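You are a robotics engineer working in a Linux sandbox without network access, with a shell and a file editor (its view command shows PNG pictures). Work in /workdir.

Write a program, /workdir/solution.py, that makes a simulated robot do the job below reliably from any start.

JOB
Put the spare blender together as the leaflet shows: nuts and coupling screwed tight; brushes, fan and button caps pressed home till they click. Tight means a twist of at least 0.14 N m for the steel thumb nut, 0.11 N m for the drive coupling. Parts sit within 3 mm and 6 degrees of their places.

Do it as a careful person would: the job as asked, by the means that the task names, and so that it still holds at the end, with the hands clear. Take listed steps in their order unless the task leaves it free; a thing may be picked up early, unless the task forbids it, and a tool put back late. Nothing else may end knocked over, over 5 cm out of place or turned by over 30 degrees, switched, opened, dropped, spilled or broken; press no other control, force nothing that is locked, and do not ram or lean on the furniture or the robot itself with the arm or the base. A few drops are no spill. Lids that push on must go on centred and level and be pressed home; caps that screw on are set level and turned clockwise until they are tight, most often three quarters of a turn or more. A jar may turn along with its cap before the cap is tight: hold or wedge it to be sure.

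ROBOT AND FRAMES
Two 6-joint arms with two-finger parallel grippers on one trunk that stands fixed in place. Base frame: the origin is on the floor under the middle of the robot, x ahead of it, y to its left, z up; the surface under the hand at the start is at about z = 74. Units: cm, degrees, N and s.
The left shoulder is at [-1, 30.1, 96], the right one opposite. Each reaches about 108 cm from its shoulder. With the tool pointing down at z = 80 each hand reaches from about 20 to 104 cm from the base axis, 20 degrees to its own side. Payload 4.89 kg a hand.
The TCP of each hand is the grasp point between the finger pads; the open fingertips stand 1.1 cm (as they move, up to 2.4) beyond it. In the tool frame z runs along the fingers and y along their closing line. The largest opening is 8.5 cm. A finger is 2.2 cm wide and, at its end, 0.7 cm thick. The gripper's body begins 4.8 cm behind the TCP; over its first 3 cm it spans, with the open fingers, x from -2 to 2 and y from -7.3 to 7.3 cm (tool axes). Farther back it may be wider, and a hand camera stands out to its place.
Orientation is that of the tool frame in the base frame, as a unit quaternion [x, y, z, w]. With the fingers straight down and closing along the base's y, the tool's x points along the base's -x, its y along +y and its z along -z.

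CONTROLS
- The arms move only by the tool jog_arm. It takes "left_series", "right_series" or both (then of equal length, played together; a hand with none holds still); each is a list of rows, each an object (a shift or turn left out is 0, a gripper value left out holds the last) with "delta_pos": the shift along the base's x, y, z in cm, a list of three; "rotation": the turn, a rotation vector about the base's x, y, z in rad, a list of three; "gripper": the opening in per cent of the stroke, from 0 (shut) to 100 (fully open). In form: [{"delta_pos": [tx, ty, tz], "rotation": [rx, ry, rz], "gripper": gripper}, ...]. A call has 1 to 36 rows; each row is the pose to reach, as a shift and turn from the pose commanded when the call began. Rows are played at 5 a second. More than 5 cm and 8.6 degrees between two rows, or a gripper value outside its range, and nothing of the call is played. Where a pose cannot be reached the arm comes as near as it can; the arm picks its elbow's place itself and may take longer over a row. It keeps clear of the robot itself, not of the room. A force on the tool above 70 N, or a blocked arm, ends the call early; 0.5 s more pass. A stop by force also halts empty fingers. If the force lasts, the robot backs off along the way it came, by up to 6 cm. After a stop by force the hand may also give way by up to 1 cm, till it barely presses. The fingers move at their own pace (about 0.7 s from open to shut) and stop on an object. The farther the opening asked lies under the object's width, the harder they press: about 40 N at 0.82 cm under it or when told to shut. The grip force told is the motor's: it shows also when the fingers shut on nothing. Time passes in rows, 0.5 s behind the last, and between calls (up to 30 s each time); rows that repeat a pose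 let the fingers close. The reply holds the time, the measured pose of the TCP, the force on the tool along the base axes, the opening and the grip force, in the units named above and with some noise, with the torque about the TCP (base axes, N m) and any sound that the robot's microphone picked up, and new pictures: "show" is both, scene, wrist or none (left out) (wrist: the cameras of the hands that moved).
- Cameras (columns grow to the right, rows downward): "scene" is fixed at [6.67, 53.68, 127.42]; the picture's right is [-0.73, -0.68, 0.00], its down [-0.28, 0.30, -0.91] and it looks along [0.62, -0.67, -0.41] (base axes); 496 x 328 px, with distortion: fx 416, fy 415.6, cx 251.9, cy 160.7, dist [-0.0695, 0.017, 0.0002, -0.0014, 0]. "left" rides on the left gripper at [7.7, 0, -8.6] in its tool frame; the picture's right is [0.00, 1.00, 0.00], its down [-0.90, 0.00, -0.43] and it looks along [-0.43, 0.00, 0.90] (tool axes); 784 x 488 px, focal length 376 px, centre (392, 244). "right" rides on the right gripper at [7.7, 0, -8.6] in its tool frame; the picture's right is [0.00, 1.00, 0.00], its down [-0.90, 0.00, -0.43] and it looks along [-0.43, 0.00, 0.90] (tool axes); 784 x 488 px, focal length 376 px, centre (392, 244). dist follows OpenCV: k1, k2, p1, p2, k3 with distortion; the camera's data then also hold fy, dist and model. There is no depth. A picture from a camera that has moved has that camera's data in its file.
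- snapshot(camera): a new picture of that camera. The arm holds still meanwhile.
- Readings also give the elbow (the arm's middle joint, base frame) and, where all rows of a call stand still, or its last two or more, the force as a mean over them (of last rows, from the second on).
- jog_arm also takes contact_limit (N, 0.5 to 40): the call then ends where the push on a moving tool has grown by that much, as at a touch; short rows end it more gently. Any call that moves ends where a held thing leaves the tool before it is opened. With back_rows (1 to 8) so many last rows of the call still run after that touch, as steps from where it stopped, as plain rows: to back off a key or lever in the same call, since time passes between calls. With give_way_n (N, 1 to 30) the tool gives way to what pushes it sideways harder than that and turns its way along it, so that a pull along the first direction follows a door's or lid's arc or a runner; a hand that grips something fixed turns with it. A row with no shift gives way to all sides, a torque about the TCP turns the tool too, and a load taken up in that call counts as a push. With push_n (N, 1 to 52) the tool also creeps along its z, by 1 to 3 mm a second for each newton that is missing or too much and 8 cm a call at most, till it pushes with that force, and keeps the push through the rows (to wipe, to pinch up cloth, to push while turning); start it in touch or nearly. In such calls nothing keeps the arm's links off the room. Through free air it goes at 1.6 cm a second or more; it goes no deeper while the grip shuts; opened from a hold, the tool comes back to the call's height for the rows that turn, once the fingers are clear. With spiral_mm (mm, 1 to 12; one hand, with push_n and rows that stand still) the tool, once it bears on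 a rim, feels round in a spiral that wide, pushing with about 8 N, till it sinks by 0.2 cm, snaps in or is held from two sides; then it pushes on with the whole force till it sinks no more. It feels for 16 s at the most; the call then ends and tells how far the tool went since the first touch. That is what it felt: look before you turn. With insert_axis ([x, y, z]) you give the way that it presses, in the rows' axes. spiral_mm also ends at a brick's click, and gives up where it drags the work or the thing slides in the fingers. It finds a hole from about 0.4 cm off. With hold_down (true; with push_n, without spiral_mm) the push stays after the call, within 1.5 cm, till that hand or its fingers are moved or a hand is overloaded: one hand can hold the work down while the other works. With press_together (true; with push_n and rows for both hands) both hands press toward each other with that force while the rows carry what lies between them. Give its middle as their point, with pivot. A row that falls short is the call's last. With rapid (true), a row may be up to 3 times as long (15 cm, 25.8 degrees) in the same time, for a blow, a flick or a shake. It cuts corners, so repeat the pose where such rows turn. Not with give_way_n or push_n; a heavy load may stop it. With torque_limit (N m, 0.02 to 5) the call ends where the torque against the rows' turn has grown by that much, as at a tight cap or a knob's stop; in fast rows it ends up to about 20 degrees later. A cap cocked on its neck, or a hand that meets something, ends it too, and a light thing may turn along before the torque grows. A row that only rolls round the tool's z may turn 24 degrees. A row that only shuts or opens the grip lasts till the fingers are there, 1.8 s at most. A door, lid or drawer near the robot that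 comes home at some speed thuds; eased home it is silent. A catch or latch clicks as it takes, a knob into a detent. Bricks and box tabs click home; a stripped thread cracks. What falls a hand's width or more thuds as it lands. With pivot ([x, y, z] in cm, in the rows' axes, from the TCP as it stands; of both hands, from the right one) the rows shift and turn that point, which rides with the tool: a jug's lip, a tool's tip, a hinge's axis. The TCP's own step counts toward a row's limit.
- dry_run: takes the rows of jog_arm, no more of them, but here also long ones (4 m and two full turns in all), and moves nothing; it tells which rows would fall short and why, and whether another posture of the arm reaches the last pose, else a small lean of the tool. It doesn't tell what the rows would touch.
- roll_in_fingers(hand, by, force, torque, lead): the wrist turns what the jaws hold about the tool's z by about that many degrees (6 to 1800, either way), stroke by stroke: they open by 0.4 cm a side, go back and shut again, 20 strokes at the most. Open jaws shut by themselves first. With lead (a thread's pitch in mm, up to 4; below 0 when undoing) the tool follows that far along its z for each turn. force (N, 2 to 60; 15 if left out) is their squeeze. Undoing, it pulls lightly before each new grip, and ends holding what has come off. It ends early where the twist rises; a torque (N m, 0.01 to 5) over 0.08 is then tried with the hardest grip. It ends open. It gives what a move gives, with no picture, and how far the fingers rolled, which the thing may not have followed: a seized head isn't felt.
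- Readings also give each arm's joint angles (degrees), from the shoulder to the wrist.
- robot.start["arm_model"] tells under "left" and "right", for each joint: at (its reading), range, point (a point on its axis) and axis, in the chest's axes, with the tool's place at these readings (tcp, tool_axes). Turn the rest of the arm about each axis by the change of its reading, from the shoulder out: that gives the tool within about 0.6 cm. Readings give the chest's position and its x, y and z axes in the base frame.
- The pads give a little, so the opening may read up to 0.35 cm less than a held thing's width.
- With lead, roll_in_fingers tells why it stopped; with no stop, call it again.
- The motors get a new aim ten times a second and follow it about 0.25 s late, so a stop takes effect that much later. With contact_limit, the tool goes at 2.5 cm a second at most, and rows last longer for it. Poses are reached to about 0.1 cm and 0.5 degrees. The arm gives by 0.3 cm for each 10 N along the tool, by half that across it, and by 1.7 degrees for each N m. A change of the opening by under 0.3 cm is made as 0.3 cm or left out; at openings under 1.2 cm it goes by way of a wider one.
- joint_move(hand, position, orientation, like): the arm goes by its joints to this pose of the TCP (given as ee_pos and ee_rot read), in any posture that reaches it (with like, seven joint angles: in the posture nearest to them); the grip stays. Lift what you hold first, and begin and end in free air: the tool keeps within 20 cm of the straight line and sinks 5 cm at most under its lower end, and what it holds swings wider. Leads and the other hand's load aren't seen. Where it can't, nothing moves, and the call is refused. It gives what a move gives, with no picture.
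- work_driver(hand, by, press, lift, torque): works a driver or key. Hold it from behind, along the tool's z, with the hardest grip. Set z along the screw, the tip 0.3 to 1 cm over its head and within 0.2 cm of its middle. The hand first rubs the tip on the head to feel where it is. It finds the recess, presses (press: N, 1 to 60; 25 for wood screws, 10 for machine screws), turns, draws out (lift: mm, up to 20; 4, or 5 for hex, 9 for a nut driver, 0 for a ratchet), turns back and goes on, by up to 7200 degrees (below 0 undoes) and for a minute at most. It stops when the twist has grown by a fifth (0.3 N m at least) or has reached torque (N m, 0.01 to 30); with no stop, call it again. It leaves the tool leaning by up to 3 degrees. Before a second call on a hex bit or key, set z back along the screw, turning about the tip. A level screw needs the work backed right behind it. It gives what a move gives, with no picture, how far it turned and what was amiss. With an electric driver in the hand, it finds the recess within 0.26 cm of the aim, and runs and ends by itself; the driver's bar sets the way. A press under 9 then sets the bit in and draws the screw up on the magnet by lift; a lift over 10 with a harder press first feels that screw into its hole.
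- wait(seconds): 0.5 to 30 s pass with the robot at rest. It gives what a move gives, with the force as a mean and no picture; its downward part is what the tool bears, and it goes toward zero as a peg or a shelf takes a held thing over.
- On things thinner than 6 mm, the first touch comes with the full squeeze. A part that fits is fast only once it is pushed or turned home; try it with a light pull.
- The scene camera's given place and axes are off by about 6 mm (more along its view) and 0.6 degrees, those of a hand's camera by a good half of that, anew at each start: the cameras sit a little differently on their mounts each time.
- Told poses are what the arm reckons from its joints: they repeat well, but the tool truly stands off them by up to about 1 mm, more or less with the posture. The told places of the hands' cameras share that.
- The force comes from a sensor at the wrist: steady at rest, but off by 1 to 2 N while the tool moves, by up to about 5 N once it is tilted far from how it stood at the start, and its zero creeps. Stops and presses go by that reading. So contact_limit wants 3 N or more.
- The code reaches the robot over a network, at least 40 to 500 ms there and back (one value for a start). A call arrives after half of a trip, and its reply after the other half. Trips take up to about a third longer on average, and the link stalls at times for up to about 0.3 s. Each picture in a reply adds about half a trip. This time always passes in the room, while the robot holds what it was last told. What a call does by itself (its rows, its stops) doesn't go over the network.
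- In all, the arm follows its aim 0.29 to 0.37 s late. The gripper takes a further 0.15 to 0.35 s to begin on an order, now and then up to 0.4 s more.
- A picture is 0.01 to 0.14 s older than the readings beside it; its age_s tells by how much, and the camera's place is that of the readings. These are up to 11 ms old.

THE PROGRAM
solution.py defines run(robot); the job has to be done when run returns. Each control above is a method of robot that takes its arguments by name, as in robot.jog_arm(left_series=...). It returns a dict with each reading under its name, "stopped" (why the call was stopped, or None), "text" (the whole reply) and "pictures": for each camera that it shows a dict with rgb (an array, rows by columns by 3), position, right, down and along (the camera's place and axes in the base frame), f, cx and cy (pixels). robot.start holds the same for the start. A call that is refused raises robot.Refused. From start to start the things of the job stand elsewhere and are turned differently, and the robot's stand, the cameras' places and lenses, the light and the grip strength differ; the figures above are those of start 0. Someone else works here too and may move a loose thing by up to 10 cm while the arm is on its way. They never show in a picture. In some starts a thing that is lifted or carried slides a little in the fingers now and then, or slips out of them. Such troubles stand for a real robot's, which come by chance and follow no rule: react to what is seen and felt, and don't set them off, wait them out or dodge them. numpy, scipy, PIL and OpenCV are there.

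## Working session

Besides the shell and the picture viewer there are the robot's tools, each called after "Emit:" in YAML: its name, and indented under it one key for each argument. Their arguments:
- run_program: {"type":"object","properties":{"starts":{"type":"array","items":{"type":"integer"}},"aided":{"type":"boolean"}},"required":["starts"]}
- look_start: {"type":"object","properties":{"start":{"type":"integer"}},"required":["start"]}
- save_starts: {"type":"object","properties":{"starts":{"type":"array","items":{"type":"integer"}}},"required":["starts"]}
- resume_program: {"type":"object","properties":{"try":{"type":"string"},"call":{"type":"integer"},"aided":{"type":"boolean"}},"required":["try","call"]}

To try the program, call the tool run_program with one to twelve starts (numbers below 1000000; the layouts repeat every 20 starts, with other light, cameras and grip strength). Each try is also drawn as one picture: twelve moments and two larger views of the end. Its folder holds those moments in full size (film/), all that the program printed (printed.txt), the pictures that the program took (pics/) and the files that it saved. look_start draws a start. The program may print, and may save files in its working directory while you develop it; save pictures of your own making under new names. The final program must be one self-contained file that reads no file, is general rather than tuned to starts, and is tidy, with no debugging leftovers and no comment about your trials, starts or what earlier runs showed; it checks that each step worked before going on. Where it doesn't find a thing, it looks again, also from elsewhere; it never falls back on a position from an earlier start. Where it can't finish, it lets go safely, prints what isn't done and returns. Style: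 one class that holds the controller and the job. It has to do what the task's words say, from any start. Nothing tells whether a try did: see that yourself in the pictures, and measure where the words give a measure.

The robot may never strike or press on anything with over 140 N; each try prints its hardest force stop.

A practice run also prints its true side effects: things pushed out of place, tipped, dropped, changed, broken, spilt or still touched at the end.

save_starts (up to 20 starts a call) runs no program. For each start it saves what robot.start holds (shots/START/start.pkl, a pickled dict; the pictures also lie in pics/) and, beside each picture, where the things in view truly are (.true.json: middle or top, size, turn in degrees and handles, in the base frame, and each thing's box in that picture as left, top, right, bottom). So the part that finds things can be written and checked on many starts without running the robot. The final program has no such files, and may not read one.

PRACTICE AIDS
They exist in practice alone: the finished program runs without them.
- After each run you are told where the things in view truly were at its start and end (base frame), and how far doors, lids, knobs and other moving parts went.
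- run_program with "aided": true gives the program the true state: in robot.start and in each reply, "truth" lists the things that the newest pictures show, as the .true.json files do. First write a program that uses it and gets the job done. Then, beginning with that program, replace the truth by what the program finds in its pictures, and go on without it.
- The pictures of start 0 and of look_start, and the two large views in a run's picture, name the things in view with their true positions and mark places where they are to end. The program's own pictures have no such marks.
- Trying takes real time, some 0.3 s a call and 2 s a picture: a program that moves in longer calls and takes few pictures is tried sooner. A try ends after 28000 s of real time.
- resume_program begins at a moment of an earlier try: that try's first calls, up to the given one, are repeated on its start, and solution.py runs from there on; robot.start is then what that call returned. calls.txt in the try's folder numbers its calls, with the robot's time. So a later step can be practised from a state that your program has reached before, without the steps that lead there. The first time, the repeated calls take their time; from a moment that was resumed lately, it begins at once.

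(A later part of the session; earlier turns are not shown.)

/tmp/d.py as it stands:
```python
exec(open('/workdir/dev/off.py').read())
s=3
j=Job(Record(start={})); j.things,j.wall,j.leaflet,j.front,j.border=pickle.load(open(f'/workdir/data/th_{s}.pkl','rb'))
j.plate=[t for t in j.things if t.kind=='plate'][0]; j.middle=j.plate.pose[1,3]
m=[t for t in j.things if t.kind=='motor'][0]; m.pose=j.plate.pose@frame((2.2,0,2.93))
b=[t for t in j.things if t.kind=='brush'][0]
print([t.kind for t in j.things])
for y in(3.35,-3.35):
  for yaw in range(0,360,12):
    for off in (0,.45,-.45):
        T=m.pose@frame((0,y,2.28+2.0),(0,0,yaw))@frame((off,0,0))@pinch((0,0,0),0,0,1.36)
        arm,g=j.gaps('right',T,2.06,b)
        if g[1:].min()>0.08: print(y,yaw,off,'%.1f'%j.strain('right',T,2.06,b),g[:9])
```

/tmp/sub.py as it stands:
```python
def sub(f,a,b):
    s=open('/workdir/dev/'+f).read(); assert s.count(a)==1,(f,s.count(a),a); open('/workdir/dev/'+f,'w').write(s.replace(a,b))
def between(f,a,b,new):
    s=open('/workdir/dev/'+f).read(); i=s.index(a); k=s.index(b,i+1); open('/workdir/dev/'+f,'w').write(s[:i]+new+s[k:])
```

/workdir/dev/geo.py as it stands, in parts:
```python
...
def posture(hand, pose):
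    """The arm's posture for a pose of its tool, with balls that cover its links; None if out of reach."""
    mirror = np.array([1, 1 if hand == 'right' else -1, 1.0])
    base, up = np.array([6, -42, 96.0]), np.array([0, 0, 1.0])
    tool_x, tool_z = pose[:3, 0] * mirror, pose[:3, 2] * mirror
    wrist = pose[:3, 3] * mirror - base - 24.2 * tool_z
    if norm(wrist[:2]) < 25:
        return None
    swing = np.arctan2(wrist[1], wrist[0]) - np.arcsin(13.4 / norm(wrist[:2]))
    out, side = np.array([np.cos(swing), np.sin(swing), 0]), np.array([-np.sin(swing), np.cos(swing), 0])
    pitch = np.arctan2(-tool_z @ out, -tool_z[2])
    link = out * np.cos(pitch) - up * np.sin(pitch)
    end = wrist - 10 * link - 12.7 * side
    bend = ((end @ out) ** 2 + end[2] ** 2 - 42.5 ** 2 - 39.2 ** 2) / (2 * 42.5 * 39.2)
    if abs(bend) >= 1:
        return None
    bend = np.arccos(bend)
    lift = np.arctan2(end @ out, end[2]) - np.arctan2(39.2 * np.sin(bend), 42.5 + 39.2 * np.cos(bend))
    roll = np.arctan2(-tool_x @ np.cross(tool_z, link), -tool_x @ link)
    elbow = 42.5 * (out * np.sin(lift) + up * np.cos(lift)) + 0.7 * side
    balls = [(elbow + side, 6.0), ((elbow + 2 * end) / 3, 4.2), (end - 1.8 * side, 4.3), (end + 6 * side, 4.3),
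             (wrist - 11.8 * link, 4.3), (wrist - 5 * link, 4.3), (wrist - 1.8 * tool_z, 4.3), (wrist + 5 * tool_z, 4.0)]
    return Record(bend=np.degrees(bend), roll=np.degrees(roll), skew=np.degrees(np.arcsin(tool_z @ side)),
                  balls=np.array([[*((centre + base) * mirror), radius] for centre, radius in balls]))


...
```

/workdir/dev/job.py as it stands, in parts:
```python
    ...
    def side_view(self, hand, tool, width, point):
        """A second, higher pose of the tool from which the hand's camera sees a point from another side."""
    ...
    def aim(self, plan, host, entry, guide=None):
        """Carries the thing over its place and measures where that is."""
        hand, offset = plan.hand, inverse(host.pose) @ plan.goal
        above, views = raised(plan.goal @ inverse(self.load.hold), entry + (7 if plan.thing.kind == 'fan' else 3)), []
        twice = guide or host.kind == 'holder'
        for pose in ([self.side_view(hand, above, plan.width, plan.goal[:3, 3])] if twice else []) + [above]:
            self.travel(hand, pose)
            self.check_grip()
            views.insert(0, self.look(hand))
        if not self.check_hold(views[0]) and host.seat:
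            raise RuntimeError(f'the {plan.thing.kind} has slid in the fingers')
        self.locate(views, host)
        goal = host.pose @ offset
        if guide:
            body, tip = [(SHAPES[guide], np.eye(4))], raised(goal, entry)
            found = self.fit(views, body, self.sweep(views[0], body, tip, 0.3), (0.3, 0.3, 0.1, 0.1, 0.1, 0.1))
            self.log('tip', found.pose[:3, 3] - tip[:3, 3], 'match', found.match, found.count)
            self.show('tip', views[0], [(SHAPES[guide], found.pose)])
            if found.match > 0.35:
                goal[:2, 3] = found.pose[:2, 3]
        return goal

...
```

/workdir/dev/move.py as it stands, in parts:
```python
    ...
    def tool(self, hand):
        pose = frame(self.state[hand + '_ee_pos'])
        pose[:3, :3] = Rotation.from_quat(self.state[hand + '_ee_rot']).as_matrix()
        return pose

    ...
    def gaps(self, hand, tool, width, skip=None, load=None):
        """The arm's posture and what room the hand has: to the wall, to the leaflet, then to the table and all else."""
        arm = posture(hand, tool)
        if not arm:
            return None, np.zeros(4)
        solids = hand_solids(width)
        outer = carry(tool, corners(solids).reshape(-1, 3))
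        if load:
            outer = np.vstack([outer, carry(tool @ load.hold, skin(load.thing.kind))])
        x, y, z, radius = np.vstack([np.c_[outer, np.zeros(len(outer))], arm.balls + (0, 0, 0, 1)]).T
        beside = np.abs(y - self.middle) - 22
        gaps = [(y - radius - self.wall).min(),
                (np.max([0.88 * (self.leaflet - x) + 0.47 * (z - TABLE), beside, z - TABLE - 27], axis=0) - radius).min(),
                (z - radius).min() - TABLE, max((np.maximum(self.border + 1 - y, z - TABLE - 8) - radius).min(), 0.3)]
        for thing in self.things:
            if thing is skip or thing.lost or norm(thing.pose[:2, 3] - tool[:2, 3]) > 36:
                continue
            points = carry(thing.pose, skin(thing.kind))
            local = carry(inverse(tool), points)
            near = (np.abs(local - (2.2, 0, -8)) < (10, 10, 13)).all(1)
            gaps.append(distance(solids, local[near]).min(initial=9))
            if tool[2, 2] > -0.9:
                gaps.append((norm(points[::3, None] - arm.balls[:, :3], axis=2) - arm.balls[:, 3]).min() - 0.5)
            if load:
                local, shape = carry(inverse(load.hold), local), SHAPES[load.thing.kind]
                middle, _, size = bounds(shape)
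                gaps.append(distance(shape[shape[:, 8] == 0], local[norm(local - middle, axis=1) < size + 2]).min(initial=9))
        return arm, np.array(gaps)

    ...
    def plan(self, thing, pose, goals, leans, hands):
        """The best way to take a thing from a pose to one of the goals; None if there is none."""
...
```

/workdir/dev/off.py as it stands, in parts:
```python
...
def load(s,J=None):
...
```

```bash
cd /workdir/runs/028_start46; grep -n -i -B12 -A8 "78\b\|blocked\|force on the tool" log.txt | head -90; cat printed.txt | head -30; cat /tmp/c2.py; cat /workdir/dev/off.py
```

```text
1-calib [ 59.08 -21.97  74.04] [ 0.03  0.02 -0.18] [-0.06  0.15  0.05  0.04 -0.02  0.46 -0.04  0.09 -0.85 -0.13  0.11 -0.08] 0.81 5
2-left [-0.    0.    0.   -0.   -0.    0.   -0.59  0.09  0.44  0.41  0.43  0.13] 0.80
3-   housing [('0.65', (81.8, 10.3)), ('0.25', (80.0, -10.5))]
4-   motor [('0.54', (70.0, -36.5)), ('0.13', (58.4, -5.7))]
5-   block [('0.67', (58.8, -5.5)), ('0.37', (74.8, -11.8))]
6:   board [('0.56', (75.0, -11.7)), ('0.24', (78.1, -50.6))]
7-   fan [('0.59', (76.5, -21.2)), ('0.20', (101.5, -44.2))]
8-   coupling [('0.67', (57.6, -53.3)), ('0.15', (101.5, 7.1))]
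9-   seal [('0.73', (59.1, 13.5)), ('0.29', (83.4, -42.0))]
10-   green [('0.72', (42.6, -29.5))]
11-   blue [('0.68', (57.9, -34.4)), ('0.18', (56.2, 5.9))]
12-   yellow [('0.73', (47.6, -8.1)), ('0.28', (51.6, -10.2))]
13-   red [('0.70', (58.5, -59.5))]
14-   mount [('0.69', (37.1, 3.0)), ('0.69', (64.5, 5.0)), ('0.68', (65.2, 1.2)), ('0.67', (41.7, -18.9))]
--
17-   brush [('0.49', (52.8, -8.4)), ('0.48', (67.9, -7.6)), ('0.28', (69.7, -11.6))]
18-== checkpoint 48 t 65.5 cpu 23
19-#### step 0 board
20-== checkpoint 48 t 65.5 cpu 23
21-plan board right 0.38 direct [ 53.58 -20.36  75.74] tool z [-0.05 -0.01 -1.  ] x [-0. -1. -0.] #48 t 66
22-seen board [ 75.12 -11.57  74.4 ] [0.1  0.12 0.2 ] [ 0.5  -3.58  1.44] match 0.80 paint 0.81 spread [0.4  0.13 0.8 ]
23-seen board [ 75.4  -11.57  74.39] [0.38 0.12 0.2 ] [ 0.02 -2.96  0.09] match 0.80 paint 0.69 spread [0.07 0.1  0.24]
24-plan board right 0.35 direct [ 53.58 -20.36  75.74] tool z [ 0.07  0.   -1.  ] x [-0. -1. -0.] #52 t 89
25-seen board [ 75.43 -11.6   74.34] [ 0.03 -0.03 -0.05] [-0.5  -0.62  0.25] match 0.80 paint 0.75 spread [0.52 0.17 0.83]
26-seen board [ 75.37 -11.58  74.36] [-0.02 -0.01 -0.03] [ 0.29  0.66 -0.12] match 0.81 paint 0.72 spread [0.08 0.11 0.23]
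27-   grip #59 p [-0.01 -0.03  0.03] F [ 0.2 -1.   2.7] T [0.16, 0.07, 0.01] w 0.2 g 40.4
28-held 1 board [0.02 0.03 0.  ] [ 0.03 -0.    0.01] match 0.77 64
29:held 4 board [0. 0. 0.] [0.04 0.   0.01] match 0.78 67
30-   lifted #61 p [ 0.01 -0.02  2.42] F [ 0.5 -0.2  0.6] T [0.06, 0.09, 0.0] w 0.2 g 40.0
31-NOTE dropped board from [ 73.62 -10.76  79.83]
32-plan board right 0.35 direct [ 53.58 -20.36  75.74] tool z [ 0.06 -0.   -1.  ] x [-0. -1. -0.] #67 t 116
33:seen board [ 75.38 -11.49  74.32] [ 0.01  0.08 -0.04] [ 0.56 -1.78 -0.32] match 0.75 paint 0.75 spread [0.47 0.13 0.82]
34:stances board [(0.79, 0.79, 0.69, 1, -177), (0.51, 0.72, 0.69, -1, 2), (0.45, 0.5, 0.53, -1, 0), (0.44, 0.37, 0.53, 1, 178)]
35-seen board [ 75.47 -11.51  74.39] [0.09 0.07 0.04] [-0.19 -0.55  0.17] match 0.79 paint 0.69 spread [0.07 0.11 0.22]
36-   grip #79 p [ 0.   -0.01 -0.04] F [ 1.2 -0.2  0.8] T [0.05, 0.23, 0.02] w 0.2 g 41.0
37-held 1 board [ 0.   -0.03 -0.  ] [-0.04  0.   -0.01] match 0.65 68
38-held 4 board [ 0.   -0.   -0.01] [0.   0.   0.01] match 0.69 81
39-   lifted #81 p [ 0.   -0.01  2.57] F [ 0.5 -0.8  0.3] T [0.13, 0.11, 0.02] w 0.2 g 40.4
40-NOTE OK board same [ 75.47 -11.51  74.39]
41-NOTE TRUTH held [([74.7, -11.6, 79.5], 6)] est [ 75.18 -11.53  79.7 ]
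42-NOTE FAIL board AttributeError("'types.SimpleNamespace' object has no attribute 'width'")
--
96-plan board right 0.35 direct [ 53.58 -20.36  75.74] tool z [ 0.08  0.01 -1.  ] x [-0. -1. -0.] #122 t 211
97-seen board [ 76.56 -12.5   74.39] [ 1.17 -1.09  0.03] [-1.24 -0.92 -2.97] match 0.45 paint 0.07 spread [1.01 0.1  1.38]
98-stances board [(0.12, 0.27, 0.15, 1, 172), (0.2, 0.34, 0.28, -1, 6), (0.17, 0.24, 0.29, 1, -168), (0.15, 0.27, 0.18, -1, -16)]
99-seen board [ 75.26 -13.75  79.71] [-0.13 -2.34  5.36] [0.91 0.45 0.4 ] match 0.34 paint 0.28 spread [0.09 0.27 0.46]
100-!!!! the board is not where it was #126 t 219
101-== checkpoint 126 t 218.9 cpu 27
102-stances board [(0.87, 0.92, 0.79, 0, 176), (0.8, 0.92, 0.74, 0, -3), (0.66, 0.5, 0.71, 0, 87), (0.63, 0.5, 0.71, 0, -92), (0.62, 0.72, 0.67, 0, 176), (0.61, 0.72, 0.67, 0, -3)]
103-stances board [(0.64, 0.75, 0.71, 0, -3), (0.85, 0.92, 0.74, 0, 176), (0.8, 0.92, 0.74, 0, -3), (0.66, 0.5, 0.71, 0, 87), (0.62, 0.5, 0.71, 0, -92), (0.62, 0.72, 0.67, 0, 176)]
104-stances board [(0.18, 0.28, 0.33, 1, 163), (0.17, 0.33, 0.26, -1, 8), (0.16, 0.26, 0.44, 1, 158), (0.15, 0.25, 0.47, -1, -14)]
105-search board False None [(0.87, array([ 72.12, -14.61,  75.1 ]), 0), (0.85, array([ 72.11, -14.61,  75.13]), 0), (0.18, array([ 74.22, -14.05,  76.95]), 1)]
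106-   TRUTH [([72.2, -14.6, 74.6], 106, -92.0)]
107-plan board right 5.97 relay [49.75  2.5  75.1 ] tool z [ 0.52 -0.03 -0.86] x [0.97 0.02 0.26] #134 t 232
108:seen board [ 74.68 -14.78  75.84] [-0.07  0.01 -0.02] [-0.01 -0.02 -0.04] match 0.92 paint 0.68 spread [0.1  0.08 0.69]
109-stances board [(0.82, 0.93, 0.67, 0, 176), (0.76, 0.93, 0.67, 0, -3), (0.59, 0.71, 0.59, 0, -3), (0.58, 0.7, 0.59, 0, 176), (0.56, 0.73, 0.67, 0, 87), (0.44, 0.74, 0.67, 0, -92)]
110-seen board [ 74.69 -14.79  75.87] [-0.06 -0.    0.01] [-0.09  0.13 -0.04] match 0.93 paint 0.67 spread [0.06 0.07 0.34]
111:   #140 jog_arm the right forearm leant on something, up to 78 N | hardest press of base, trunk or arm so far: 77 N | stopped in row 6: the arm was blocked (forearm on something outside)
112-   #141 jog_arm hardest press of base, trunk or arm so far: 77 N
113-!!!! the fingers met something over the board #141 t 254
114-== checkpoint 141 t 254.1 cpu 32
115-   #142 jog_arm hardest press of base, trunk or arm so far: 77 N
116-   #144 jog_arm hardest press of base, trunk or arm so far: 77 N
117-   #146 jog_arm hardest press of base, trunk or arm so far: 77 N
118-   #148 jog_arm hardest press of base, trunk or arm so far: 77 N
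119-stances board [(0.82, 0.9, 0.66, 0, 176), (0.76, 0.91, 0.68, 0, -3), (0.65, 0.56, 0.63, 0, -89), (0.61, 0.73, 0.6, 0, 176), (0.6, 0.72, 0.61, 0, -3), (0.46, 0.43, 0.55, 0, -88)]
120-stances board [(0.59, 0.73, 0.57, 0, -3), (0.83, 0.92, 0.68, 0, 176), (0.76, 0.91, 0.68, 0, -3), (0.65, 0.54, 0.63, 0, 91), (0.61, 0.73, 0.6, 0, 176), (0.48, 0.39, 0.6, 0, 88)]
121-stances board [(0.28, 0.27, 0.33, 0, 173), (0.19, 0.23, 0.21, 0, 93), (0.18, 0.26, 0.15, 0, 90), (0.18, 0.26, 0.15, 0, -89), (0.18, 0.21, 0.19, 0, 173), (0.17, 0.12, 0.26, 0, -94)]
122-search board False None [(0.82, array([ 72.13, -14.56,  75.12]), 0), (0.83, array([ 72.13, -14.57,  75.11]), 0), (0.28, array([ 72.44, -11.01,  75.06]), 0)]
123-   TRUTH [([72.2, -14.6, 74.6], 106, -92.0)]
124-plan board right 10.82 relay [49.75  2.5  75.1 ] tool z [ 0.5  -0.03 -0.86] x [0.97 0.02 0.26] #149 t 270
125-   #150 jog_arm hardest press of base, trunk or arm so far: 77 N
126-seen board [ 74.69 -14.75  75.85] [-0.08 -0.02  0.02] [-0.03  0.   -0.06] match 0.92 paint 0.72 spread [0.1  0.08 0.69]
127-   #152 jog_arm hardest press of base, trunk or arm so far: 77 N
128-stances board [(0.81, 0.92, 0.65, 0, 176), (0.72, 0.92, 0.65, 0, -3), (0.58, 0.71, 0.58, 0, -3), (0.57, 0.7, 0.57, 0, 176), (0.5, 0.73, 0.65, 0, 87), (0.38, 0.73, 0.65, 0, -92)]
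129-seen board [ 74.7  -14.76  75.77] [-0.08 -0.02 -0.06] [-0.09  0.2  -0.01] match 0.92 paint 0.65 spread [0.06 0.07 0.37]
130-   #154 jog_arm hardest press of base, trunk or arm so far: 77 N
131-   #155 jog_arm hardest press of base, trunk or arm so far: 77 N
132:   #156 jog_arm the right forearm leant on something, up to 76 N | hardest press of base, trunk or arm so far: 77 N | stopped in row 6: the arm was blocked (forearm on something outside)
133-   #157 jog_arm hardest press of base, trunk or arm so far: 77 N
134-!!!! the fingers met something over the board #157 t 294
135-== checkpoint 157 t 293.8 cpu 38
136-   #158 jog_arm hardest press of base, trunk or arm so far: 77 N
137-   #160 jog_arm hardest press of base, trunk or arm so far: 77 N
138-   #162 jog_arm hardest press of base, trunk or arm so far: 77 N
139-   #164 jog_arm hardest press of base, trunk or arm so far: 77 N
140-stances board [(0.83, 0.91, 0.68, 0, 176), (0.83, 0.91, 0.7, 0, -3), (0.61, 0.71, 0.62, 0, 176), (0.6, 0.71, 0.63, 0, -3), (0.47, 0.43, 0.56, 0, -91), (0.4, 0.53, 0.69, 0, 87)]
--
160-== checkpoint 169 t 325.0 cpu 58
161-#### step 0 coupling
exec(open('/workdir/dev/off.py').read())
Job.log=lambda s,*a: None
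run,c='023_start40',380
j=ck(run+'/ck_%d.pkl'%c); d='/workdir/runs/'+run; t0=time.time()
ns=sorted(int(f.split('_')[-1][:-4]) for f in glob.glob(d+'/v_*.pkl')); vs=[vw(j,run,n) for n in [n for n in ns if n>c][:4]]
j.look_around=lambda p: vs; j.travel=None
t=j.find('board'); j.search(t)
print([(x.kind,x.pose[:3,3].round(1)) for x in j.things if norm(x.pose[:2,3]-t.pose[:2,3])<15])
print(j.berth('right')[:3,3], j.front,j.leaflet,j.wall,j.border)
for p in list(j.resting_places(t,270))[::2]:
    a=j.plan(t,p[0],p,(0,),['left']); b=j.plan(t,t.pose,p,LEANS,HANDS)
    print(carry(p[0],(0,0,2.75)),a and a.strain,b and b.strain)
import pickle,sys,time,os
open('/tmp/all_%d.py'%os.getpid(),'w').write(''.join(open('/workdir/dev/'+f).read() for f in open('/workdir/dev/ORDER').read().split()))
exec(compile(open('/tmp/all_%d.py'%os.getpid()).read(),'/tmp/all_%d.py'%os.getpid(),'exec'))
np.set_printoptions(precision=2, suppress=True, linewidth=200)
def load(s,J=None):
    j=(J or Job)(Record(start={})); vs=[]; truth={}
    for d in pickle.load(open(f'/workdir/data/sv_{s}.pkl','rb')):
        p=dict(d['pic']); p['rgb']=cv2.imdecode(p['rgb'],1)
        vs.append(j.view_of(p,d['hand'],d['tool'],d['width']))
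        for t in d['truth'] or []:
            truth[(t['name'],round(t['centre'][0]),round(t['centre'][1]))]=t
    for h in HANDS:
        sh=shade_of(np.vstack([v.mixed[::4,::4][v.clear[::4,::4]>0] for v in vs if v.hand==h]))
        j.wood[h]=np.median(sh[(sh[:,2]>0.2)&(sh[:,1]>0.08)],0)
    return j,vs,list(truth.values())
def save(name,rgb): cv2.imwrite('/workdir/view/'+name,np.ascontiguousarray(rgb[:,:,::-1].clip(0,255).astype('u1')))
NAMES={'rubber mount':'mount','blender motor':'motor','circuit board':'board','capacitor':'capacitor','blender housing':'housing','blender deck':'deck','shaft seal':'seal','carbon brush':'brush','cooling fan':'fan','steel thumb nut':'nut','drive coupling':'coupling',**{c+' button cap':c for c in BUTTONS}}
exec(open('/workdir/dev/pfit.py').read())
I4=np.eye(4)
def old(j,name):
    d=pickle.load(open(f'/workdir/runs/005_start2/{name}.pkl','rb')); p=d['pic']
    cam=frame(p['position']); cam[:3,:3]=np.c_[p['right'],p['down'],p['along']]
    m=frame((7.7,0,-8.6)); m[:3,:3]=np.c_[[0,1,0],[-.9,0,-.43],[-.43,0,.9]]
    return j.view_of(p,'right',cam@inverse(m),8.5)
import json,glob
MOUNT=frame((7.7,0,-8.6)); MOUNT[:3,:3]=Rotation.from_matrix(np.c_[[0,1,0],[-.902,0,-.432],[-.432,0,.902]]).as_matrix()
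def ck(path):
    j=Job(Record(start={})); j.__dict__.update(pickle.load(open(glob.glob('/workdir/runs/'+path)[0],'rb'))); return j
def pics(run): return sorted(glob.glob(f'/workdir/runs/{run}_*/pics/*_right.png'),key=lambda f:int(f.split('/')[-1].split('_')[0]))
def pic(j,f,width=3):
    p=json.load(open(f[:-3]+'json')); p['rgb']=cv2.imread(f)[:,:,::-1]
    cam=frame(p['position']); cam[:3,:3]=np.c_[p['right'],p['down'],p['along']]
    return j.view_of(p,'right',cam@inverse(MOUNT),width)
def ck(path):
    j=Job(Record(start={})); j.__dict__.update(pickle.load(open(glob.glob('/workdir/runs/'+path)[0],'rb'))); return j
def vw(j,run,n):
    """view taken by call n of a run folder"""
    d=glob.glob('/workdir/runs/'+run)[0]; ns=sorted(int(f.split('_')[-1][:-4]) for f in glob.glob(d+'/v_*.pkl'))
    fs=sorted([f for f in glob.glob(d+'/pics/*.png') if not f.split('/')[-1].startswith('000')],key=lambda f:int(f.split('/')[-1].split('_')[0]))
    f=fs[ns.index(n)-len(ns)]; i=pickle.load(open(d+'/v_%03d.pkl'%n,'rb'))
    p=json.load(open(f[:-3]+'json')); p['rgb']=cv2.imread(f)[:,:,::-1]
    v=j.view_of(p,i['hand'],i['tool'],i['width']); assert norm(v.told-i['told'])<.05; v.held=i['held']; v.tool=i['tool']; v.truth=i['truth']; return v

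_ck=ck
def ck(path):
    j=_ck(path)
    for t in j.things: t.barred=getattr(t,'barred',[]); t.fallen=getattr(t,'fallen',False)
    return j
```

```bash
cd /workdir/runs/028_start46; sed -n 136,143p calls.txt | cut -c1-300; ls film | head -20; cat /workdir/dev/kin.py; cat > /tmp/a1.py <<'E'
exec(open('/workdir/dev/off.py').read())
import pickle
d=pickle.load(open(glob.glob('/workdir/shots/*/start.pkl')[0],'rb'))
print(d['arm_model']['right'])
E
python3 /tmp/a1.py
```

```text
136 242.0 s snapshot
137 247.2 s jog_arm
138 247.4 s snapshot
139 249.7 s jog_arm
140 252.5 s jog_arm
141 254.1 s jog_arm
142 261.5 s jog_arm
143 261.6 s snapshot
00_0s.png
01_24s.png
02_54s.png
03_93s.png
04_120s.png
05_155s.png
06_185s.png
07_232s.png
08_301s.png
09_389s.png
10_483s.png
11_571s.png
import numpy as np
def ik(hand,p,R):
    m=np.array([1,1 if hand=='right' else -1,1.])
    t=R[:,2]*m; xt=R[:,0]*m
    W=np.array(p)*m-[6,-42,96]-24.2*t
    r=np.hypot(W[0],W[1])
    if r<14: return None
    q1=np.arctan2(W[1],W[0])-np.arcsin(13.4/r)
    u=np.array([np.cos(q1),np.sin(q1),0]); n=np.array([-u[1],u[0],0]); z=np.array([0,0,1.])
    de=np.arcsin(-t@n); a=np.arctan2(-t@u,-t[2])
    w=u*np.cos(a)-z*np.sin(a)
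    w1=W-10*w; U,Z=w1@u,w1[2]; L=np.hypot(U,Z)
    c=(L*L-42.5**2-39.2**2)/(2*42.5*39.2)
    if abs(c)>1: return None
    q4=np.arccos(c); q2=np.arctan2(U,Z)-np.arctan2(39.2*np.sin(q4),42.5+39.2*c)
    q7=np.arctan2(-xt@np.cross(t,w),-xt@w)
    return np.degrees([q1,q2,0,q4,q2+q4-a,de+np.pi/2,q7]), (w1-12.7*n+[6,-42,96])*m
if __name__=='__main__':
    import pickle
    from scipy.spatial.transform import Rotation as Rot
    for s in (0,1,5):
        d=pickle.load(open(f'shots/{s}/start.pkl','rb'))
        for h in('left','right'):
            print(ik(h,d[h+'_ee_pos'],Rot.from_quat(d[h+'_ee_rot']).as_matrix()),d[h+'_joint angles'])
    print(ik('right',[73.55, -24.93, 107.28],Rot.from_quat([0.001, 0.925, 0.0, 0.38]).as_matrix()),[4.1, 14.4, 0.0, 105.7, 164.7, 92.7, 2.9])
    print(ik('right',[62.01, -42.78, 91.09],Rot.from_quat([-0.003, 0.976, -0.001, -0.216]).as_matrix()))
    for s in range(20):
        d=pickle.load(open(f'shots/{s}/start.pkl','rb'))
        print(s,ik('right',d['right_ee_pos'],Rot.from_quat(d['right_ee_rot']).as_matrix())[1].round(1), [ (int(np.median(d['pictures'][c]['rgb'][:250,250:,0])),int(np.median(d['pictures'][c]['rgb'][:250,250:,1])),int(np.median(d['pictures'][c]['rgb'][:250,250:,2]))) for c in('left','right')])
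{'at': [-16.02, -22.48, 0.0, 119.1, 96.53, 89.96, -15.86], 'range': [[-170.0, 170.0], [-95.0, 112.0], [0.0, 0.0], [2.0, 164.0], [-66.0, 273.0], [-170.0, 170.0], [-175.0, 175.0]], 'point': [[6.0, -42.0, 0.0], [9.81, -28.74, 0.0], [9.81, -28.74, 0.0], [-9.43, -36.84, 39.27], [28.0, -47.59, 34.75], [31.5, -35.38, 34.75], [41.1, -38.13, 24.74]], 'axis': [[0.0, 0.0, 1.0], [0.276, 0.9611, 0.0], [0.0, 0.0, 0.0], [0.276, 0.9611, 0.0], [-0.276, -0.9611, 0.0], [-0.9611, 0.276, 0.0015], [-0.0012, 0.001, -1.0]], 'slides': [False, False, False, False, False, False, False], 'tcp': [41.09, -38.12, 10.53], 'tool_axes': [[-1.0, 0.0029, 0.0013], [0.0029, 1.0, 0.001], [-0.0012, 0.001, -1.0]]}
```

```bash
cd /workdir; cat > solution.py <<'E'
def run(robot):
    s=robot.start
    print({k:v for k,v in s.items() if k.startswith('right')})
    robot.snapshot(camera='scene')
    robot.snapshot(camera='right')
E
```

```text
(no output)
```

Emit:
resume_program:
  try: "028_start46"
  call: 140

```text
start 46: the program ran to its end; ended at 253 s after 2 calls; force stops 0; side effects: none; picture: runs/029_start46/film.png
truly, at the start (base frame, cm): rubber mount middle [64.4, 4.9, 74.7], turned 100.0 degrees; rubber mount middle [37.0, 3.0, 74.7], turned 119.0 degrees; rubber mount middle [41.6, -18.9, 74.7], turned 73.0 degrees; rubber mount middle [65.1, 1.2, 74.7], turned 23.0 degrees; blender motor middle [69.9, -36.5, 79.2], turned -65.0 degrees; circuit board middle [74.7, -11.6, 77.0], turned -86.0 degrees; capacitor middle [56.0, 6.2, 75.6], turned -39.0 degrees; blender housing middle [81.6, 10.2, 78.6], turned 107.0 degrees; blender deck middle [71.6, -51.6, 75.1], turned -89.0 degrees; shaft seal middle [59.0, 13.5, 74.4], turned -73.0 degrees; carbon brush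 middle [52.0, -9.7, 74.7], turned 63.0 degrees; carbon brush middle [68.4, -8.9, 74.7], turned 114.0 degrees; cooling fan middle [76.5, -21.2, 74.7], turned -92.0 degrees; steel thumb nut middle [63.5, -5.9, 75.0], turned -18.0 degrees; steel thumb nut middle [73.2, -27.8, 75.0], turned -46.0 degrees; drive coupling middle [57.5, -53.3, 75.0], turned -140.0 degrees
truly, at the end (base frame, cm): rubber mount middle [64.4, 4.9, 74.7], turned 100.0 degrees; rubber mount middle [37.0, 3.0, 74.7], turned 119.0 degrees; rubber mount middle [65.1, 1.2, 74.7], turned 23.0 degrees; blender motor middle [69.9, -36.5, 79.2], turned -65.0 degrees; circuit board middle [72.2, -14.6, 74.6], turned -92.0 degrees; capacitor middle [56.0, 6.2, 75.6], turned -39.0 degrees; blender housing middle [81.6, 10.2, 78.6], turned 107.0 degrees; blender deck middle [71.6, -51.6, 75.1], turned -89.0 degrees; shaft seal middle [59.0, 13.5, 74.4], turned -73.0 degrees; carbon brush middle [52.0, -9.7, 74.7], turned 63.0 degrees; carbon brush middle [61.5, -9.9, 74.7], turned 7.0 degrees; cooling fan middle [76.5, -21.2, 74.7], turned -92.0 degrees; steel thumb nut middle [63.5, -5.9, 75.0], turned -18.0 degrees; steel thumb nut middle [73.2, -27.8, 75.0], turned -46.0 degrees; drive coupling middle [57.5, -53.3, 75.0], turned -140.0 degrees; green button cap middle [42.6, -29.5, 74.6], turned 5.0 degrees
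{'right_ee_pos': [70.45, -14.69, 78.71], 'right_ee_rot': [0.96, -0.028, 0.279, 0.004], 'right_wrist_force': [-0.3, -1.2, 2.5], 'right_torque': [0.19, 0.19, 0.1], 'right_width': 7.45, 'right_grip_force': 0.1, 'right_joint angles': [15.2, 41.9, 0.0, 107.3, 180.3, 99.4, -164.0], 'right_elbow': [33.21, -33.89, 127.6], "right joints allow a turn about the tool's z of": [340.0, -10.0]}
```

```bash
cd /workdir; cat > /tmp/e.py <<'E'
exec(open('/tmp/sub.py').read())
sub('geo.py',"""[(elbow + side, 6.0), ((elbow + 2 * end) / 3, 4.2), (end - 1.8 * side, 4.3), (end + 6 * side, 4.3),
""","""[(elbow + side, 6.0), ((elbow + 2 * end) / 3, 6.0), ((elbow + 6 * end) / 7, 6.0), (end, 6.1), (end + 6 * side, 4.3),
""")
sub('move.py',"if tool[2, 2] > -0.9:\n","if tool[2, 2] > -0.97:\n")
sub('move.py',"- arm.balls[:, 3]).min() - 0.5)","- arm.balls[:, 3]).min() - 1)")
sub('job.py',"self.side_view(hand, above, plan.width, plan.goal[:3, 3])","self.side_view(hand, above, self.load.width, plan.goal[:3, 3])")
E
python3 /tmp/e.py; ls /tmp/*.py | head -80; cat /tmp/sv.py; for s in 41 43 44 45; do echo == $s; grep -n "NOTE\|!!!!\|^plan\|^search\|TRUTH\|checkpoint" runs/028_start$s/log.txt | cut -c1-200 | head -60; done
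```

```text
/tmp/a.py
/tmp/a1.py
/tmp/all_2551.py
/tmp/all_2552.py
/tmp/all_2571.py
/tmp/all_2596.py
/tmp/all_2597.py
/tmp/all_2619.py
/tmp/all_2620.py
/tmp/all_2709.py
/tmp/all_2754.py
/tmp/all_2790.py
/tmp/all_2813.py
/tmp/all_2814.py
/tmp/all_2847.py
/tmp/all_2848.py
/tmp/all_2876.py
/tmp/all_2877.py
/tmp/all_3117.py
/tmp/all_4108.py
/tmp/all_4132.py
/tmp/all_4987.py
/tmp/all_5503.py
/tmp/all_5779.py
/tmp/all_5800.py
/tmp/all_5823.py
/tmp/all_5842.py
/tmp/all_5960.py
/tmp/all_6021.py
/tmp/all_6022.py
/tmp/all_6510.py
/tmp/all_6793.py
/tmp/all_6814.py
/tmp/all_6976.py
/tmp/all_7023.py
/tmp/all_7047.py
/tmp/all_7073.py
/tmp/all_7203.py
/tmp/all_7224.py
/tmp/all_7243.py
/tmp/all_7289.py
/tmp/all_7669.py
/tmp/all_7760.py
/tmp/all_7761.py
/tmp/all_7788.py
/tmp/all_7813.py
/tmp/all_7970.py
/tmp/all_7989.py
/tmp/all_8018.py
/tmp/all_8308.py
/tmp/all_8333.py
/tmp/all_8352.py
/tmp/all_8515.py
/tmp/all_8536.py
/tmp/all_8577.py
/tmp/all_8578.py
/tmp/all_9009.py
/tmp/all_9169.py
/tmp/b.py
/tmp/c.py
/tmp/c2.py
/tmp/c3.py
/tmp/c4.py
/tmp/d.py
/tmp/e.py
/tmp/e1.py
/tmp/e2.py
/tmp/e3.py
/tmp/e4.py
/tmp/e5.py
/tmp/e6.py
/tmp/e7.py
/tmp/e8.py
/tmp/e9.py
/tmp/h.py
/tmp/sub.py
/tmp/sv.py
/tmp/sv2.py
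exec(open('/workdir/dev/off.py').read())
import sys
Job.log=lambda s,*a: None
out=[]
def note(s,kind,found): out.append((kind,[round(float(f.score),2) for f in found[:KINDS[kind].count+1]]))
Job.note=note
for s in map(int,sys.argv[1:]):
    t0=time.time(); j,vs,truth=load(s); out.clear()
    ch=j.chart(vs,*AREA)
    bare,table=j.table_on(ch); j.things=[]
    sc=[]
    for kind in ('deck','plate'):
        f=j.seek(vs,ch,kind,[0],1,table); sc.append([round(float(x.score),2) for x in f[:2]]); j.plate=j.add(kind,f[0].pose)
    j.find_bounds(ch,bare); j.find_parts(vs,ch)
    err=[]
    for t in truth:
        k=NAMES.get(t['name'])
        if k:
            d=min((norm(carry(x.pose,bounds(SHAPES[k])[0])[:2]-t['centre'][:2]) for x in j.things if x.kind==k),default=99)
            if d>.6: err.append((k,round(d,1)))
    low=min((v[KINDS[k].count-1] if len(v)>=KINDS[k].count else 0,k) for k,v in out)
    mar=min(((v[KINDS[k].count-1]-v[KINDS[k].count]).__round__(2),k) for k,v in out if len(v)>KINDS[k].count)
    print(s,len(j.things),'deck/plate',sc,'err',err,'low',low,'margin',mar,'%.0fs'%(time.time()-t0),flush=True)
== 41
18:== checkpoint 48 t 74.8 cpu 23
20:== checkpoint 48 t 74.8 cpu 23
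21:plan board right 0.45 direct [ 58.41 -15.43  75.68] tool z [ 0.1   0.04 -0.99] x [ 0. -1.  0.] #48 t 75
28:NOTE dropped board from [78.2 -7.6 79.8]
29:plan board right 0.44 direct [ 58.41 -15.43  75.68] tool z [ 0.06  0.03 -1.  ] x [ 0. -1.  0.] #64 t 119
33:!!!! the board is not where it was #68 t 128
34:== checkpoint 68 t 127.7 cpu 24
38:search board False None [(0.83, array([75.54, -9.31, 75.1 ]), 0), (0.83, array([75.55, -9.3 , 75.09]), 0), (0.28, array([ 72.17, -17.59,  76.94]), 1)]
39:   TRUTH [([75.7, -9.2, 74.6], 105, -74.0)]
40:!!!! no hand can get at the board #76 t 143
41:!!!! no hand can get at the board #76 t 143
42:!!!! no hand can get at the board #76 t 143
43:!!!! no hand can get at the board #76 t 143
44:NOTE FAIL board RuntimeError('gave up')
51:== checkpoint 76 t 142.8 cpu 39
53:== checkpoint 76 t 142.8 cpu 39
54:plan red right 9.01 relay [ 54.   -37.25  74.  ] tool z [-0.07 -0.7  -0.71] x [-0.57 -0.42  0.71] #76 t 143
62:NOTE FAIL red RuntimeError('the right hand was stopped on its way')
79:== checkpoint 92 t 188.8 cpu 40
81:== checkpoint 94 t 192.4 cpu 40
82:NOTE FAIL board RuntimeError('no hand can get at the board')
90:== checkpoint 94 t 192.4 cpu 43
92:== checkpoint 94 t 192.4 cpu 43
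93:plan coupling right 11.55 relay [ 54.   -38.25  74.  ] tool z [-0.15 -0.48 -0.87] x [-0.27 -0.82  0.5 ] #94 t 192
102:plan coupling right 1.38 direct [ 66.11 -17.02  79.98] tool z [ 0.  0. -1.] x [-1. -0. -0.] #111 t 225
105:NOTE FAIL coupling RuntimeError('the coupling is not where it was')
116:== checkpoint 115 t 232.5 cpu 45
118:== checkpoint 115 t 232.5 cpu 45
119:plan blue right 7.07 relay [ 55.   -38.25  74.  ] tool z [-0.05 -0.5  -0.87] x [-0.27 -0.82  0.5 ] #115 t 232
124:NOTE FAIL blue RuntimeError('the blue is not in the fingers')
138:== checkpoint 122 t 251.0 cpu 46
140:== checkpoint 124 t 254.7 cpu 46
141:NOTE FAIL board RuntimeError('no hand can get at the board')
149:== checkpoint 124 t 254.7 cpu 49
== 43
18:== checkpoint 48 t 65.2 cpu 23
20:== checkpoint 48 t 65.2 cpu 23
21:plan board right 0.41 direct [ 58.51 -15.4   75.74] tool z [ 0.09  0.01 -1.  ] x [-0. -1.  0.] #48 t 65
28:NOTE dropped board from [76.93 -6.63 79.96]
29:plan board right 0.41 direct [ 58.51 -15.4   75.74] tool z [ 0.07 -0.01 -1.  ] x [-0. -1.  0.] #71 t 116
37:NOTE OK board same [77.65 -7.13 74.33]
38:NOTE TRUTH held [([76.9, -7.1, 79.5], 3)] est [77.44 -7.09 79.58]
39:NOTE FAIL board AttributeError("'types.SimpleNamespace' object has no attribute 'width'")
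58:== checkpoint 86 t 137.9 cpu 25
60:== checkpoint 86 t 137.9 cpu 25
61:plan red right 0.21 direct [ 66.2  -17.01  80.04] tool z [ 0.  0. -1.] x [-1.  0.  0.] #86 t 138
68:NOTE dropped red from [59.32 -3.3  79.46]
69:plan red right 0.21 direct [ 66.2  -17.01  80.04] tool z [ 0.  0. -1.] x [-1.  0.  0.] #107 t 171
71:!!!! the red is not where it was #109 t 175
72:== checkpoint 109 t 175.1 cpu 25
76:search red False None [(0.98, array([60.33, -7.64, 74.69]), -1), (0.98, array([60.33, -7.65, 74.61]), -1), (0.96, array([60.34, -7.64, 74.67]), -1)]
77:   TRUTH []
78:search red False block []
79:   TRUTH []
80:search red False plate []
81:   TRUTH []
82:plan red right 54.01 relay [54.41 -3.   75.02] tool z [-0.47 -0.53 -0.71] x [-0.71 -0.   -0.71] #117 t 187
92:plan red right 7.07 relay [54. -3. 74.] tool z [-0.71  0.   -0.71] x [-0.65 -0.29 -0.71] #133 t 230
96:!!!! no hand can get at the red #137 t 242
97:!!!! no hand can get at the red #137 t 242
98:!!!! no hand can get at the red #137 t 242
99:!!!! no hand can get at the red #137 t 242
100:NOTE FAIL red RuntimeError('gave up')
107:== checkpoint 137 t 241.5 cpu 108
109:== checkpoint 137 t 241.5 cpu 108
110:plan board right 0.40 direct [ 58.51 -15.4   75.74] tool z [ 0.05 -0.01 -1.  ] x [-0. -1.  0.] #137 t 242
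118:NOTE dropped board from [77.41 -8.08 79.86]
119:plan board right 0.41 direct [ 58.51 -15.4   75.74] tool z [ 0.1  -0.01 -0.99] x [-0. -1.  0.] #153 t 303
127:NOTE OK board same [77.46 -7.16 74.37]
128:NOTE TRUTH held [([76.7, -7.1, 79.5], 6)] est [77.17 -7.1  79.57]
129:NOTE FAIL board AttributeError("'types.SimpleNamespace' object has no attribute 'width'")
148:== checkpoint 164 t 320.3 cpu 110
150:== checkpoint 164 t 320.3 cpu 110
151:plan coupling right 0.88 direct [ 66.2  -17.01  80.04] tool z [-0.  0. -1.] x [-1.  0.  0.] #164 t 320
158:NOTE dropped coupling from [ 53.85 -31.23  76.53]
159:== checkpoint 185 t 354.9 cpu 111
163:search coupling False None [(0.74, array([ 50.35, -36.14,  75.02]), 1), (0.74, array([ 50.35, -36.14,  75.02]), 1), (0.74, array([ 50.35, -36.14,  75.02]), 1)]
164:   TRUTH [([50.3, -36.1, 75.0], 0, -107.0)]
168:search coupling False plate [(0.5, array([ 58.03, -17.61,  77.06]), 0), (0.46, array([ 58.23, -14.92,  77.06]), 0), (0.47, array([ 58.16, -21.07,  76.57]), 1)]
169:   TRUTH [([50.3, -36.1, 75.0], 0, -107.0)]
170:plan coupling right 0.88 direct [ 66.2  -17.01  80.04] tool z [ 0.  0. -1.] x [-1.  0.  0.] #193 t 366
178:NOTE OK coupling same [ 50.36 -36.13  74.06]
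179:NOTE TRUTH held [([50.4, -36.1, 77.5], 0)] est [ 50.41 -36.13  77.57]
183:== checkpoint 213 t 409.5 cpu 124
184:plan blue right 0.32 direct [ 66.2  -17.01  80.04] tool z [ 0. -0. -1.] x [-1.  0.  0.] #213 t 410
189:NOTE FAIL blue RuntimeError('the blue is not in the fingers')
203:== checkpoint 221 t 423.5 cpu 124
205:== checkpoint 223 t 426.8 cpu 124
206:plan board right 0.40 direct [ 58.51 -15.4   75.74] tool z [ 0.09 -0.02 -1.  ] x [-0. -1.  0.] #223 t 427
214:NOTE dropped board from [76.23 -6.99 79.87]
215:plan board right 0.40 direct [ 58.51 -15.4   75.74] tool z [ 0.06 -0.   -1.  ] x [-0. -1.  0.] #244 t 465
219:!!!! the board is not where it was #248 t 473
220:== checkpoint 248 t 473.0 cpu 126
224:search board False None [(0.48, array([77.65, -6.04, 75.03]), 0), (0.42, array([77.54, -6.02, 75.66]), 0), (0.31, array([75.79, -5.77, 76.97]), -1)]
225:   TRUTH [([75.6, -6.8, 77.4], 25, -96.0)]
== 44
18:== checkpoint 48 t 63.7 cpu 23
20:== checkpoint 48 t 63.7 cpu 23
21:plan board right 0.34 direct [ 53.54 -20.4   75.8 ] tool z [ 0.05  0.02 -1.  ] x [-0. -1. -0.] #48 t 64
28:NOTE dropped board from [ 74.65 -17.03  83.91]
29:plan board right 0.33 direct [ 53.54 -20.4   75.8 ] tool z [ 0.06 -0.01 -1.  ] x [-0. -1. -0.] #75 t 119
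37:NOTE OK board same [ 75.53 -17.27  74.39]
38:NOTE TRUTH held [([74.7, -17.2, 79.5], 6)] est [ 75.23 -17.22  79.63]
39:NOTE FAIL board AttributeError("'types.SimpleNamespace' object has no attribute 'width'")
58:== checkpoint 87 t 136.9 cpu 24
60:== checkpoint 87 t 136.9 cpu 24
61:plan red right 0.98 direct [ 61.24 -22.01  80.1 ] tool z [ 0. -0. -1.] x [-1.  0.  0.] #87 t 137
68:NOTE dropped red from [ 55.4  -38.62  77.6 ]
69:== checkpoint 104 t 166.6 cpu 25
73:search red False None [(0.75, array([ 55.25, -44.53,  75.02]), 0), (0.84, array([ 55.26, -44.47,  75.06]), 0), (0.83, array([ 55.27, -44.48,  75.01]), 0)]
74:   TRUTH []
75:search red False plate []
76:   TRUTH []
77:plan red right 45.67 relay [ 42.41 -37.75  75.02] tool z [ 0.09 -0.24 -0.97] x [-0.   -0.99  0.16] #112 t 178
87:plan red right 7.15 relay [ 43.   -37.75  74.  ] tool z [-0.71 -0.   -0.71] x [-0.35  0.61 -0.71] #125 t 212
91:plan red right 45.43 relay [ 42.41 -37.75  75.02] tool z [-0.01 -0.26 -0.97] x [-0.    0.99 -0.16] #129 t 221
103:plan red right 7.15 relay [ 43.   -37.75  74.  ] tool z [-0.71 -0.   -0.71] x [-0.35  0.61 -0.71] #150 t 261
107:plan red right 45.43 relay [ 42.41 -37.75  75.02] tool z [-0.   -0.26 -0.97] x [-0.    0.99 -0.16] #154 t 275
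119:plan red right 7.15 relay [ 43.   -37.75  74.  ] tool z [-0.71 -0.   -0.71] x [-0.35  0.61 -0.71] #178 t 319
123:!!!! no hand can get at the red #182 t 332
124:!!!! no hand can get at the red #182 t 332
125:!!!! no hand can get at the red #182 t 332
126:!!!! no hand can get at the red #182 t 332
127:!!!! no hand can get at the red #182 t 332
128:NOTE FAIL red RuntimeError('gave up')
135:== checkpoint 182 t 331.9 cpu 94
137:== checkpoint 182 t 331.9 cpu 94
138:plan board right 0.34 direct [ 53.54 -20.4   75.8 ] tool z [ 0.11 -0.01 -0.99] x [-0. -1. -0.] #182 t 332
146:NOTE dropped board from [ 75.47 -18.28  79.89]
147:plan board right 0.34 direct [ 53.54 -20.4   75.8 ] tool z [ 0.11 -0.01 -0.99] x [-0. -1. -0.] #198 t 393
155:NOTE OK board same [ 75.48 -17.3   74.44]
156:NOTE TRUTH held [([74.7, -17.2, 79.5], 5)] est [ 75.26 -17.28  79.69]
157:NOTE FAIL board AttributeError("'types.SimpleNamespace' object has no attribute 'width'")
176:== checkpoint 214 t 416.7 cpu 96
178:== checkpoint 214 t 416.7 cpu 96
179:plan coupling right 0.38 direct [ 61.24 -22.01  80.1 ] tool z [-0.  0. -1.] x [-1.  0.  0.] #214 t 417
186:NOTE dropped coupling from [ 65.88 -36.55  79.68]
187:plan coupling right 0.38 direct [ 61.24 -22.01  80.1 ] tool z [-0.  0. -1.] x [-1.  0.  0.] #241 t 457
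195:NOTE OK coupling same [ 66.37 -37.44  74.09]
196:NOTE TRUTH held [([66.3, -37.5, 77.5], 0)] est [ 66.37 -37.47  77.59]
200:== checkpoint 266 t 497.9 cpu 99
201:plan blue right 5.53 relay [ 47.   -42.75  74.  ] tool z [-0.08 -0.25 -0.97] x [-0.48  0.84 -0.26] #266 t 498
212:plan blue right 0.73 direct [ 61.24 -22.01  80.1 ] tool z [ 0. -0. -1.] x [-1.  0.  0.] #286 t 532
219:NOTE dropped blue from [ 49.99 -37.56  79.62]
220:== checkpoint 313 t 575.4 cpu 101
224:search blue False None [(0.74, array([ 46.23, -41.15,  74.67]), 1), (0.74, array([ 46.23, -41.15,  74.67]), 1), (0.74, array([ 46.23, -41.15,  74.67]), 1)]
225:   TRUTH []
226:search blue False plate []
227:   TRUTH []
228:plan blue right 0.53 direct [ 61.24 -22.01  80.1 ] tool z [ 0. -0. -1.] x [-1.  0.  0.] #321 t 586
236:NOTE OK blue same [ 46.21 -41.16  74.13]
237:NOTE TRUTH held [] est [ 46.19 -41.19  77.2 ]
243:== checkpoint 337 t 620.7 cpu 109
244:plan board right 0.34 direct [ 53.54 -20.4   75.8 ] tool z [ 0.09 -0.01 -1.  ] x [-0. -1. -0.] #337 t 621
248:NOTE FAIL board RuntimeError('the board is not where it was')
259:== checkpoint 342 t 634.2 cpu 110
== 45
18:== checkpoint 48 t 67.7 cpu 23
20:== checkpoint 48 t 67.7 cpu 23
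21:plan board right 0.34 direct [ 53.42 -20.34  75.66] tool z [ 0.08 -0.05 -1.  ] x [-0. -1. -0.] #48 t 68
28:NOTE dropped board from [ 74.05 -22.94  83.78]
29:plan board right 0.32 direct [ 53.42 -20.34  75.66] tool z [ 0.05 -0.03 -1.  ] x [-0. -1. -0.] #70 t 118
37:NOTE OK board same [ 75.18 -22.79  74.25]
38:NOTE TRUTH held [([74.5, -22.5, 79.5], 6)] est [ 74.88 -22.71  79.43]
39:NOTE FAIL board AttributeError("'types.SimpleNamespace' object has no attribute 'width'")
58:== checkpoint 87 t 142.7 cpu 24
60:== checkpoint 87 t 142.7 cpu 24
61:plan red right 6.53 relay [ 38.  -21.5  74. ] tool z [ 0.05 -0.5  -0.87] x [-0.7   0.51 -0.5 ] #87 t 143
70:plan red right 0.07 direct [ 61.13 -21.96  79.94] tool z [ 0. -0. -1.] x [-1.  0.  0.] #100 t 172
77:NOTE dropped red from [ 41.89 -21.58  79.5 ]
78:== checkpoint 115 t 201.3 cpu 26
82:search red False None [(0.7, array([ 42.64, -21.4 ,  75.02]), 0), (0.7, array([ 42.65, -21.4 ,  75.01]), 0), (0.7, array([ 42.65, -21.4 ,  75.01]), 0)]
83:   TRUTH []
84:search red False plate []
85:   TRUTH []
86:plan red right 45.09 relay [ 37.41 -21.5   75.02] tool z [-0. -0. -1.] x [ 0. -1.  0.] #123 t 213
96:plan red right 6.94 relay [ 38.  -21.5  74. ] tool z [-0.71  0.   -0.71] x [-0.57  0.42 -0.71] #142 t 255
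100:plan red right 45.09 relay [ 37.41 -21.5   75.02] tool z [ 0.  0. -1.] x [ 0.  1. -0.] #146 t 265
104:plan red right 45.03 relay [ 37.41 -21.5   75.02] tool z [ 0.  0. -1.] x [-1. -0.  0.] #150 t 279
113:plan red right 6.94 relay [ 38.  -21.5  74. ] tool z [-0.71  0.   -0.71] x [-0.57  0.42 -0.71] #175 t 321
117:plan red right 45.09 relay [ 37.41 -21.5   75.02] tool z [ 0.  0. -1.] x [-0.  1.  0.] #179 t 333
121:!!!! no hand can get at the red #183 t 347
122:!!!! no hand can get at the red #183 t 347
123:!!!! no hand can get at the red #183 t 347
124:!!!! no hand can get at the red #183 t 347
125:!!!! no hand can get at the red #183 t 347
126:NOTE FAIL red RuntimeError('gave up')
133:== checkpoint 183 t 346.6 cpu 86
135:== checkpoint 183 t 346.6 cpu 86
136:plan board right 0.34 direct [ 53.42 -20.34  75.66] tool z [ 0.09 -0.05 -0.99] x [-0. -1. -0.] #183 t 347
144:NOTE dropped board from [ 74.22 -23.4   79.74]
145:plan board right 0.34 direct [ 53.42 -20.34  75.66] tool z [ 0.09 -0.05 -0.99] x [-0. -1. -0.] #204 t 412
153:NOTE OK board same [ 74.71 -23.07  74.24]
154:NOTE TRUTH held [([74.0, -22.7, 79.5], 6)] est [ 74.4  -22.88  79.47]
155:NOTE FAIL board AttributeError("'types.SimpleNamespace' object has no attribute 'width'")
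174:== checkpoint 217 t 432.9 cpu 87
176:== checkpoint 217 t 432.9 cpu 88
177:plan coupling right 0.27 direct [ 61.13 -21.96  79.94] tool z [-0.  0. -1.] x [-1.  0.  0.] #217 t 433
185:NOTE dropped coupling from [ 63.16 -31.95  83.55]
186:plan coupling right 0.27 direct [ 61.13 -21.96  79.94] tool z [ 0. -0. -1.] x [-1.  0.  0.] #232 t 462
190:!!!! the coupling is not where it was #236 t 471
191:== checkpoint 236 t 470.8 cpu 90
195:search coupling False None [(0.67, array([ 63.84, -32.91,  75.42]), 0), (0.64, array([ 63.85, -32.92,  75.42]), 0), (0.69, array([ 63.81, -32.92,  75.49]), 0)]
196:   TRUTH [([63.9, -33.0, 75.5], 84, -75.0)]
200:search coupling False plate [(0.71, array([ 54.08, -22.33,  76.95]), 0), (0.69, array([ 53.73, -18.73,  76.92]), 0), (0.45, array([ 53.64, -26.75,  76.5 ]), 1)]
201:   TRUTH [([63.9, -33.0, 75.5], 84, -75.0)]
202:plan coupling right 50.91 relay [ 37.   -10.5   75.49] tool z [ 0.  0. -1.] x [ 0. -1.  0.] #244 t 486
206:plan coupling right 50.33 relay [ 37.   -10.5   75.49] tool z [-0. -0. -1.] x [-0. -1.  0.] #248 t 506
210:plan coupling right 47.67 relay [ 37.   -10.5   75.49] tool z [-0.  0. -1.] x [ 0. -1.  0.] #252 t 519
214:plan coupling right 53.01 relay [ 37.   -10.5   75.49] tool z [-0.  0. -1.] x [-0. -1. -0.] #256 t 531
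218:plan coupling right 53.39 relay [ 37.   -10.5   75.49] tool z [-0.    0.26 -0.97] x [-0.   -1.   -0.05] #260 t 540
222:!!!! no hand can get at the coupling #264 t 552
223:!!!! no hand can get at the coupling #264 t 552
224:!!!! no hand can get at the coupling #264 t 552
225:!!!! no hand can get at the coupling #264 t 552
226:NOTE FAIL coupling RuntimeError('gave up')
233:== checkpoint 264 t 552.0 cpu 154
```

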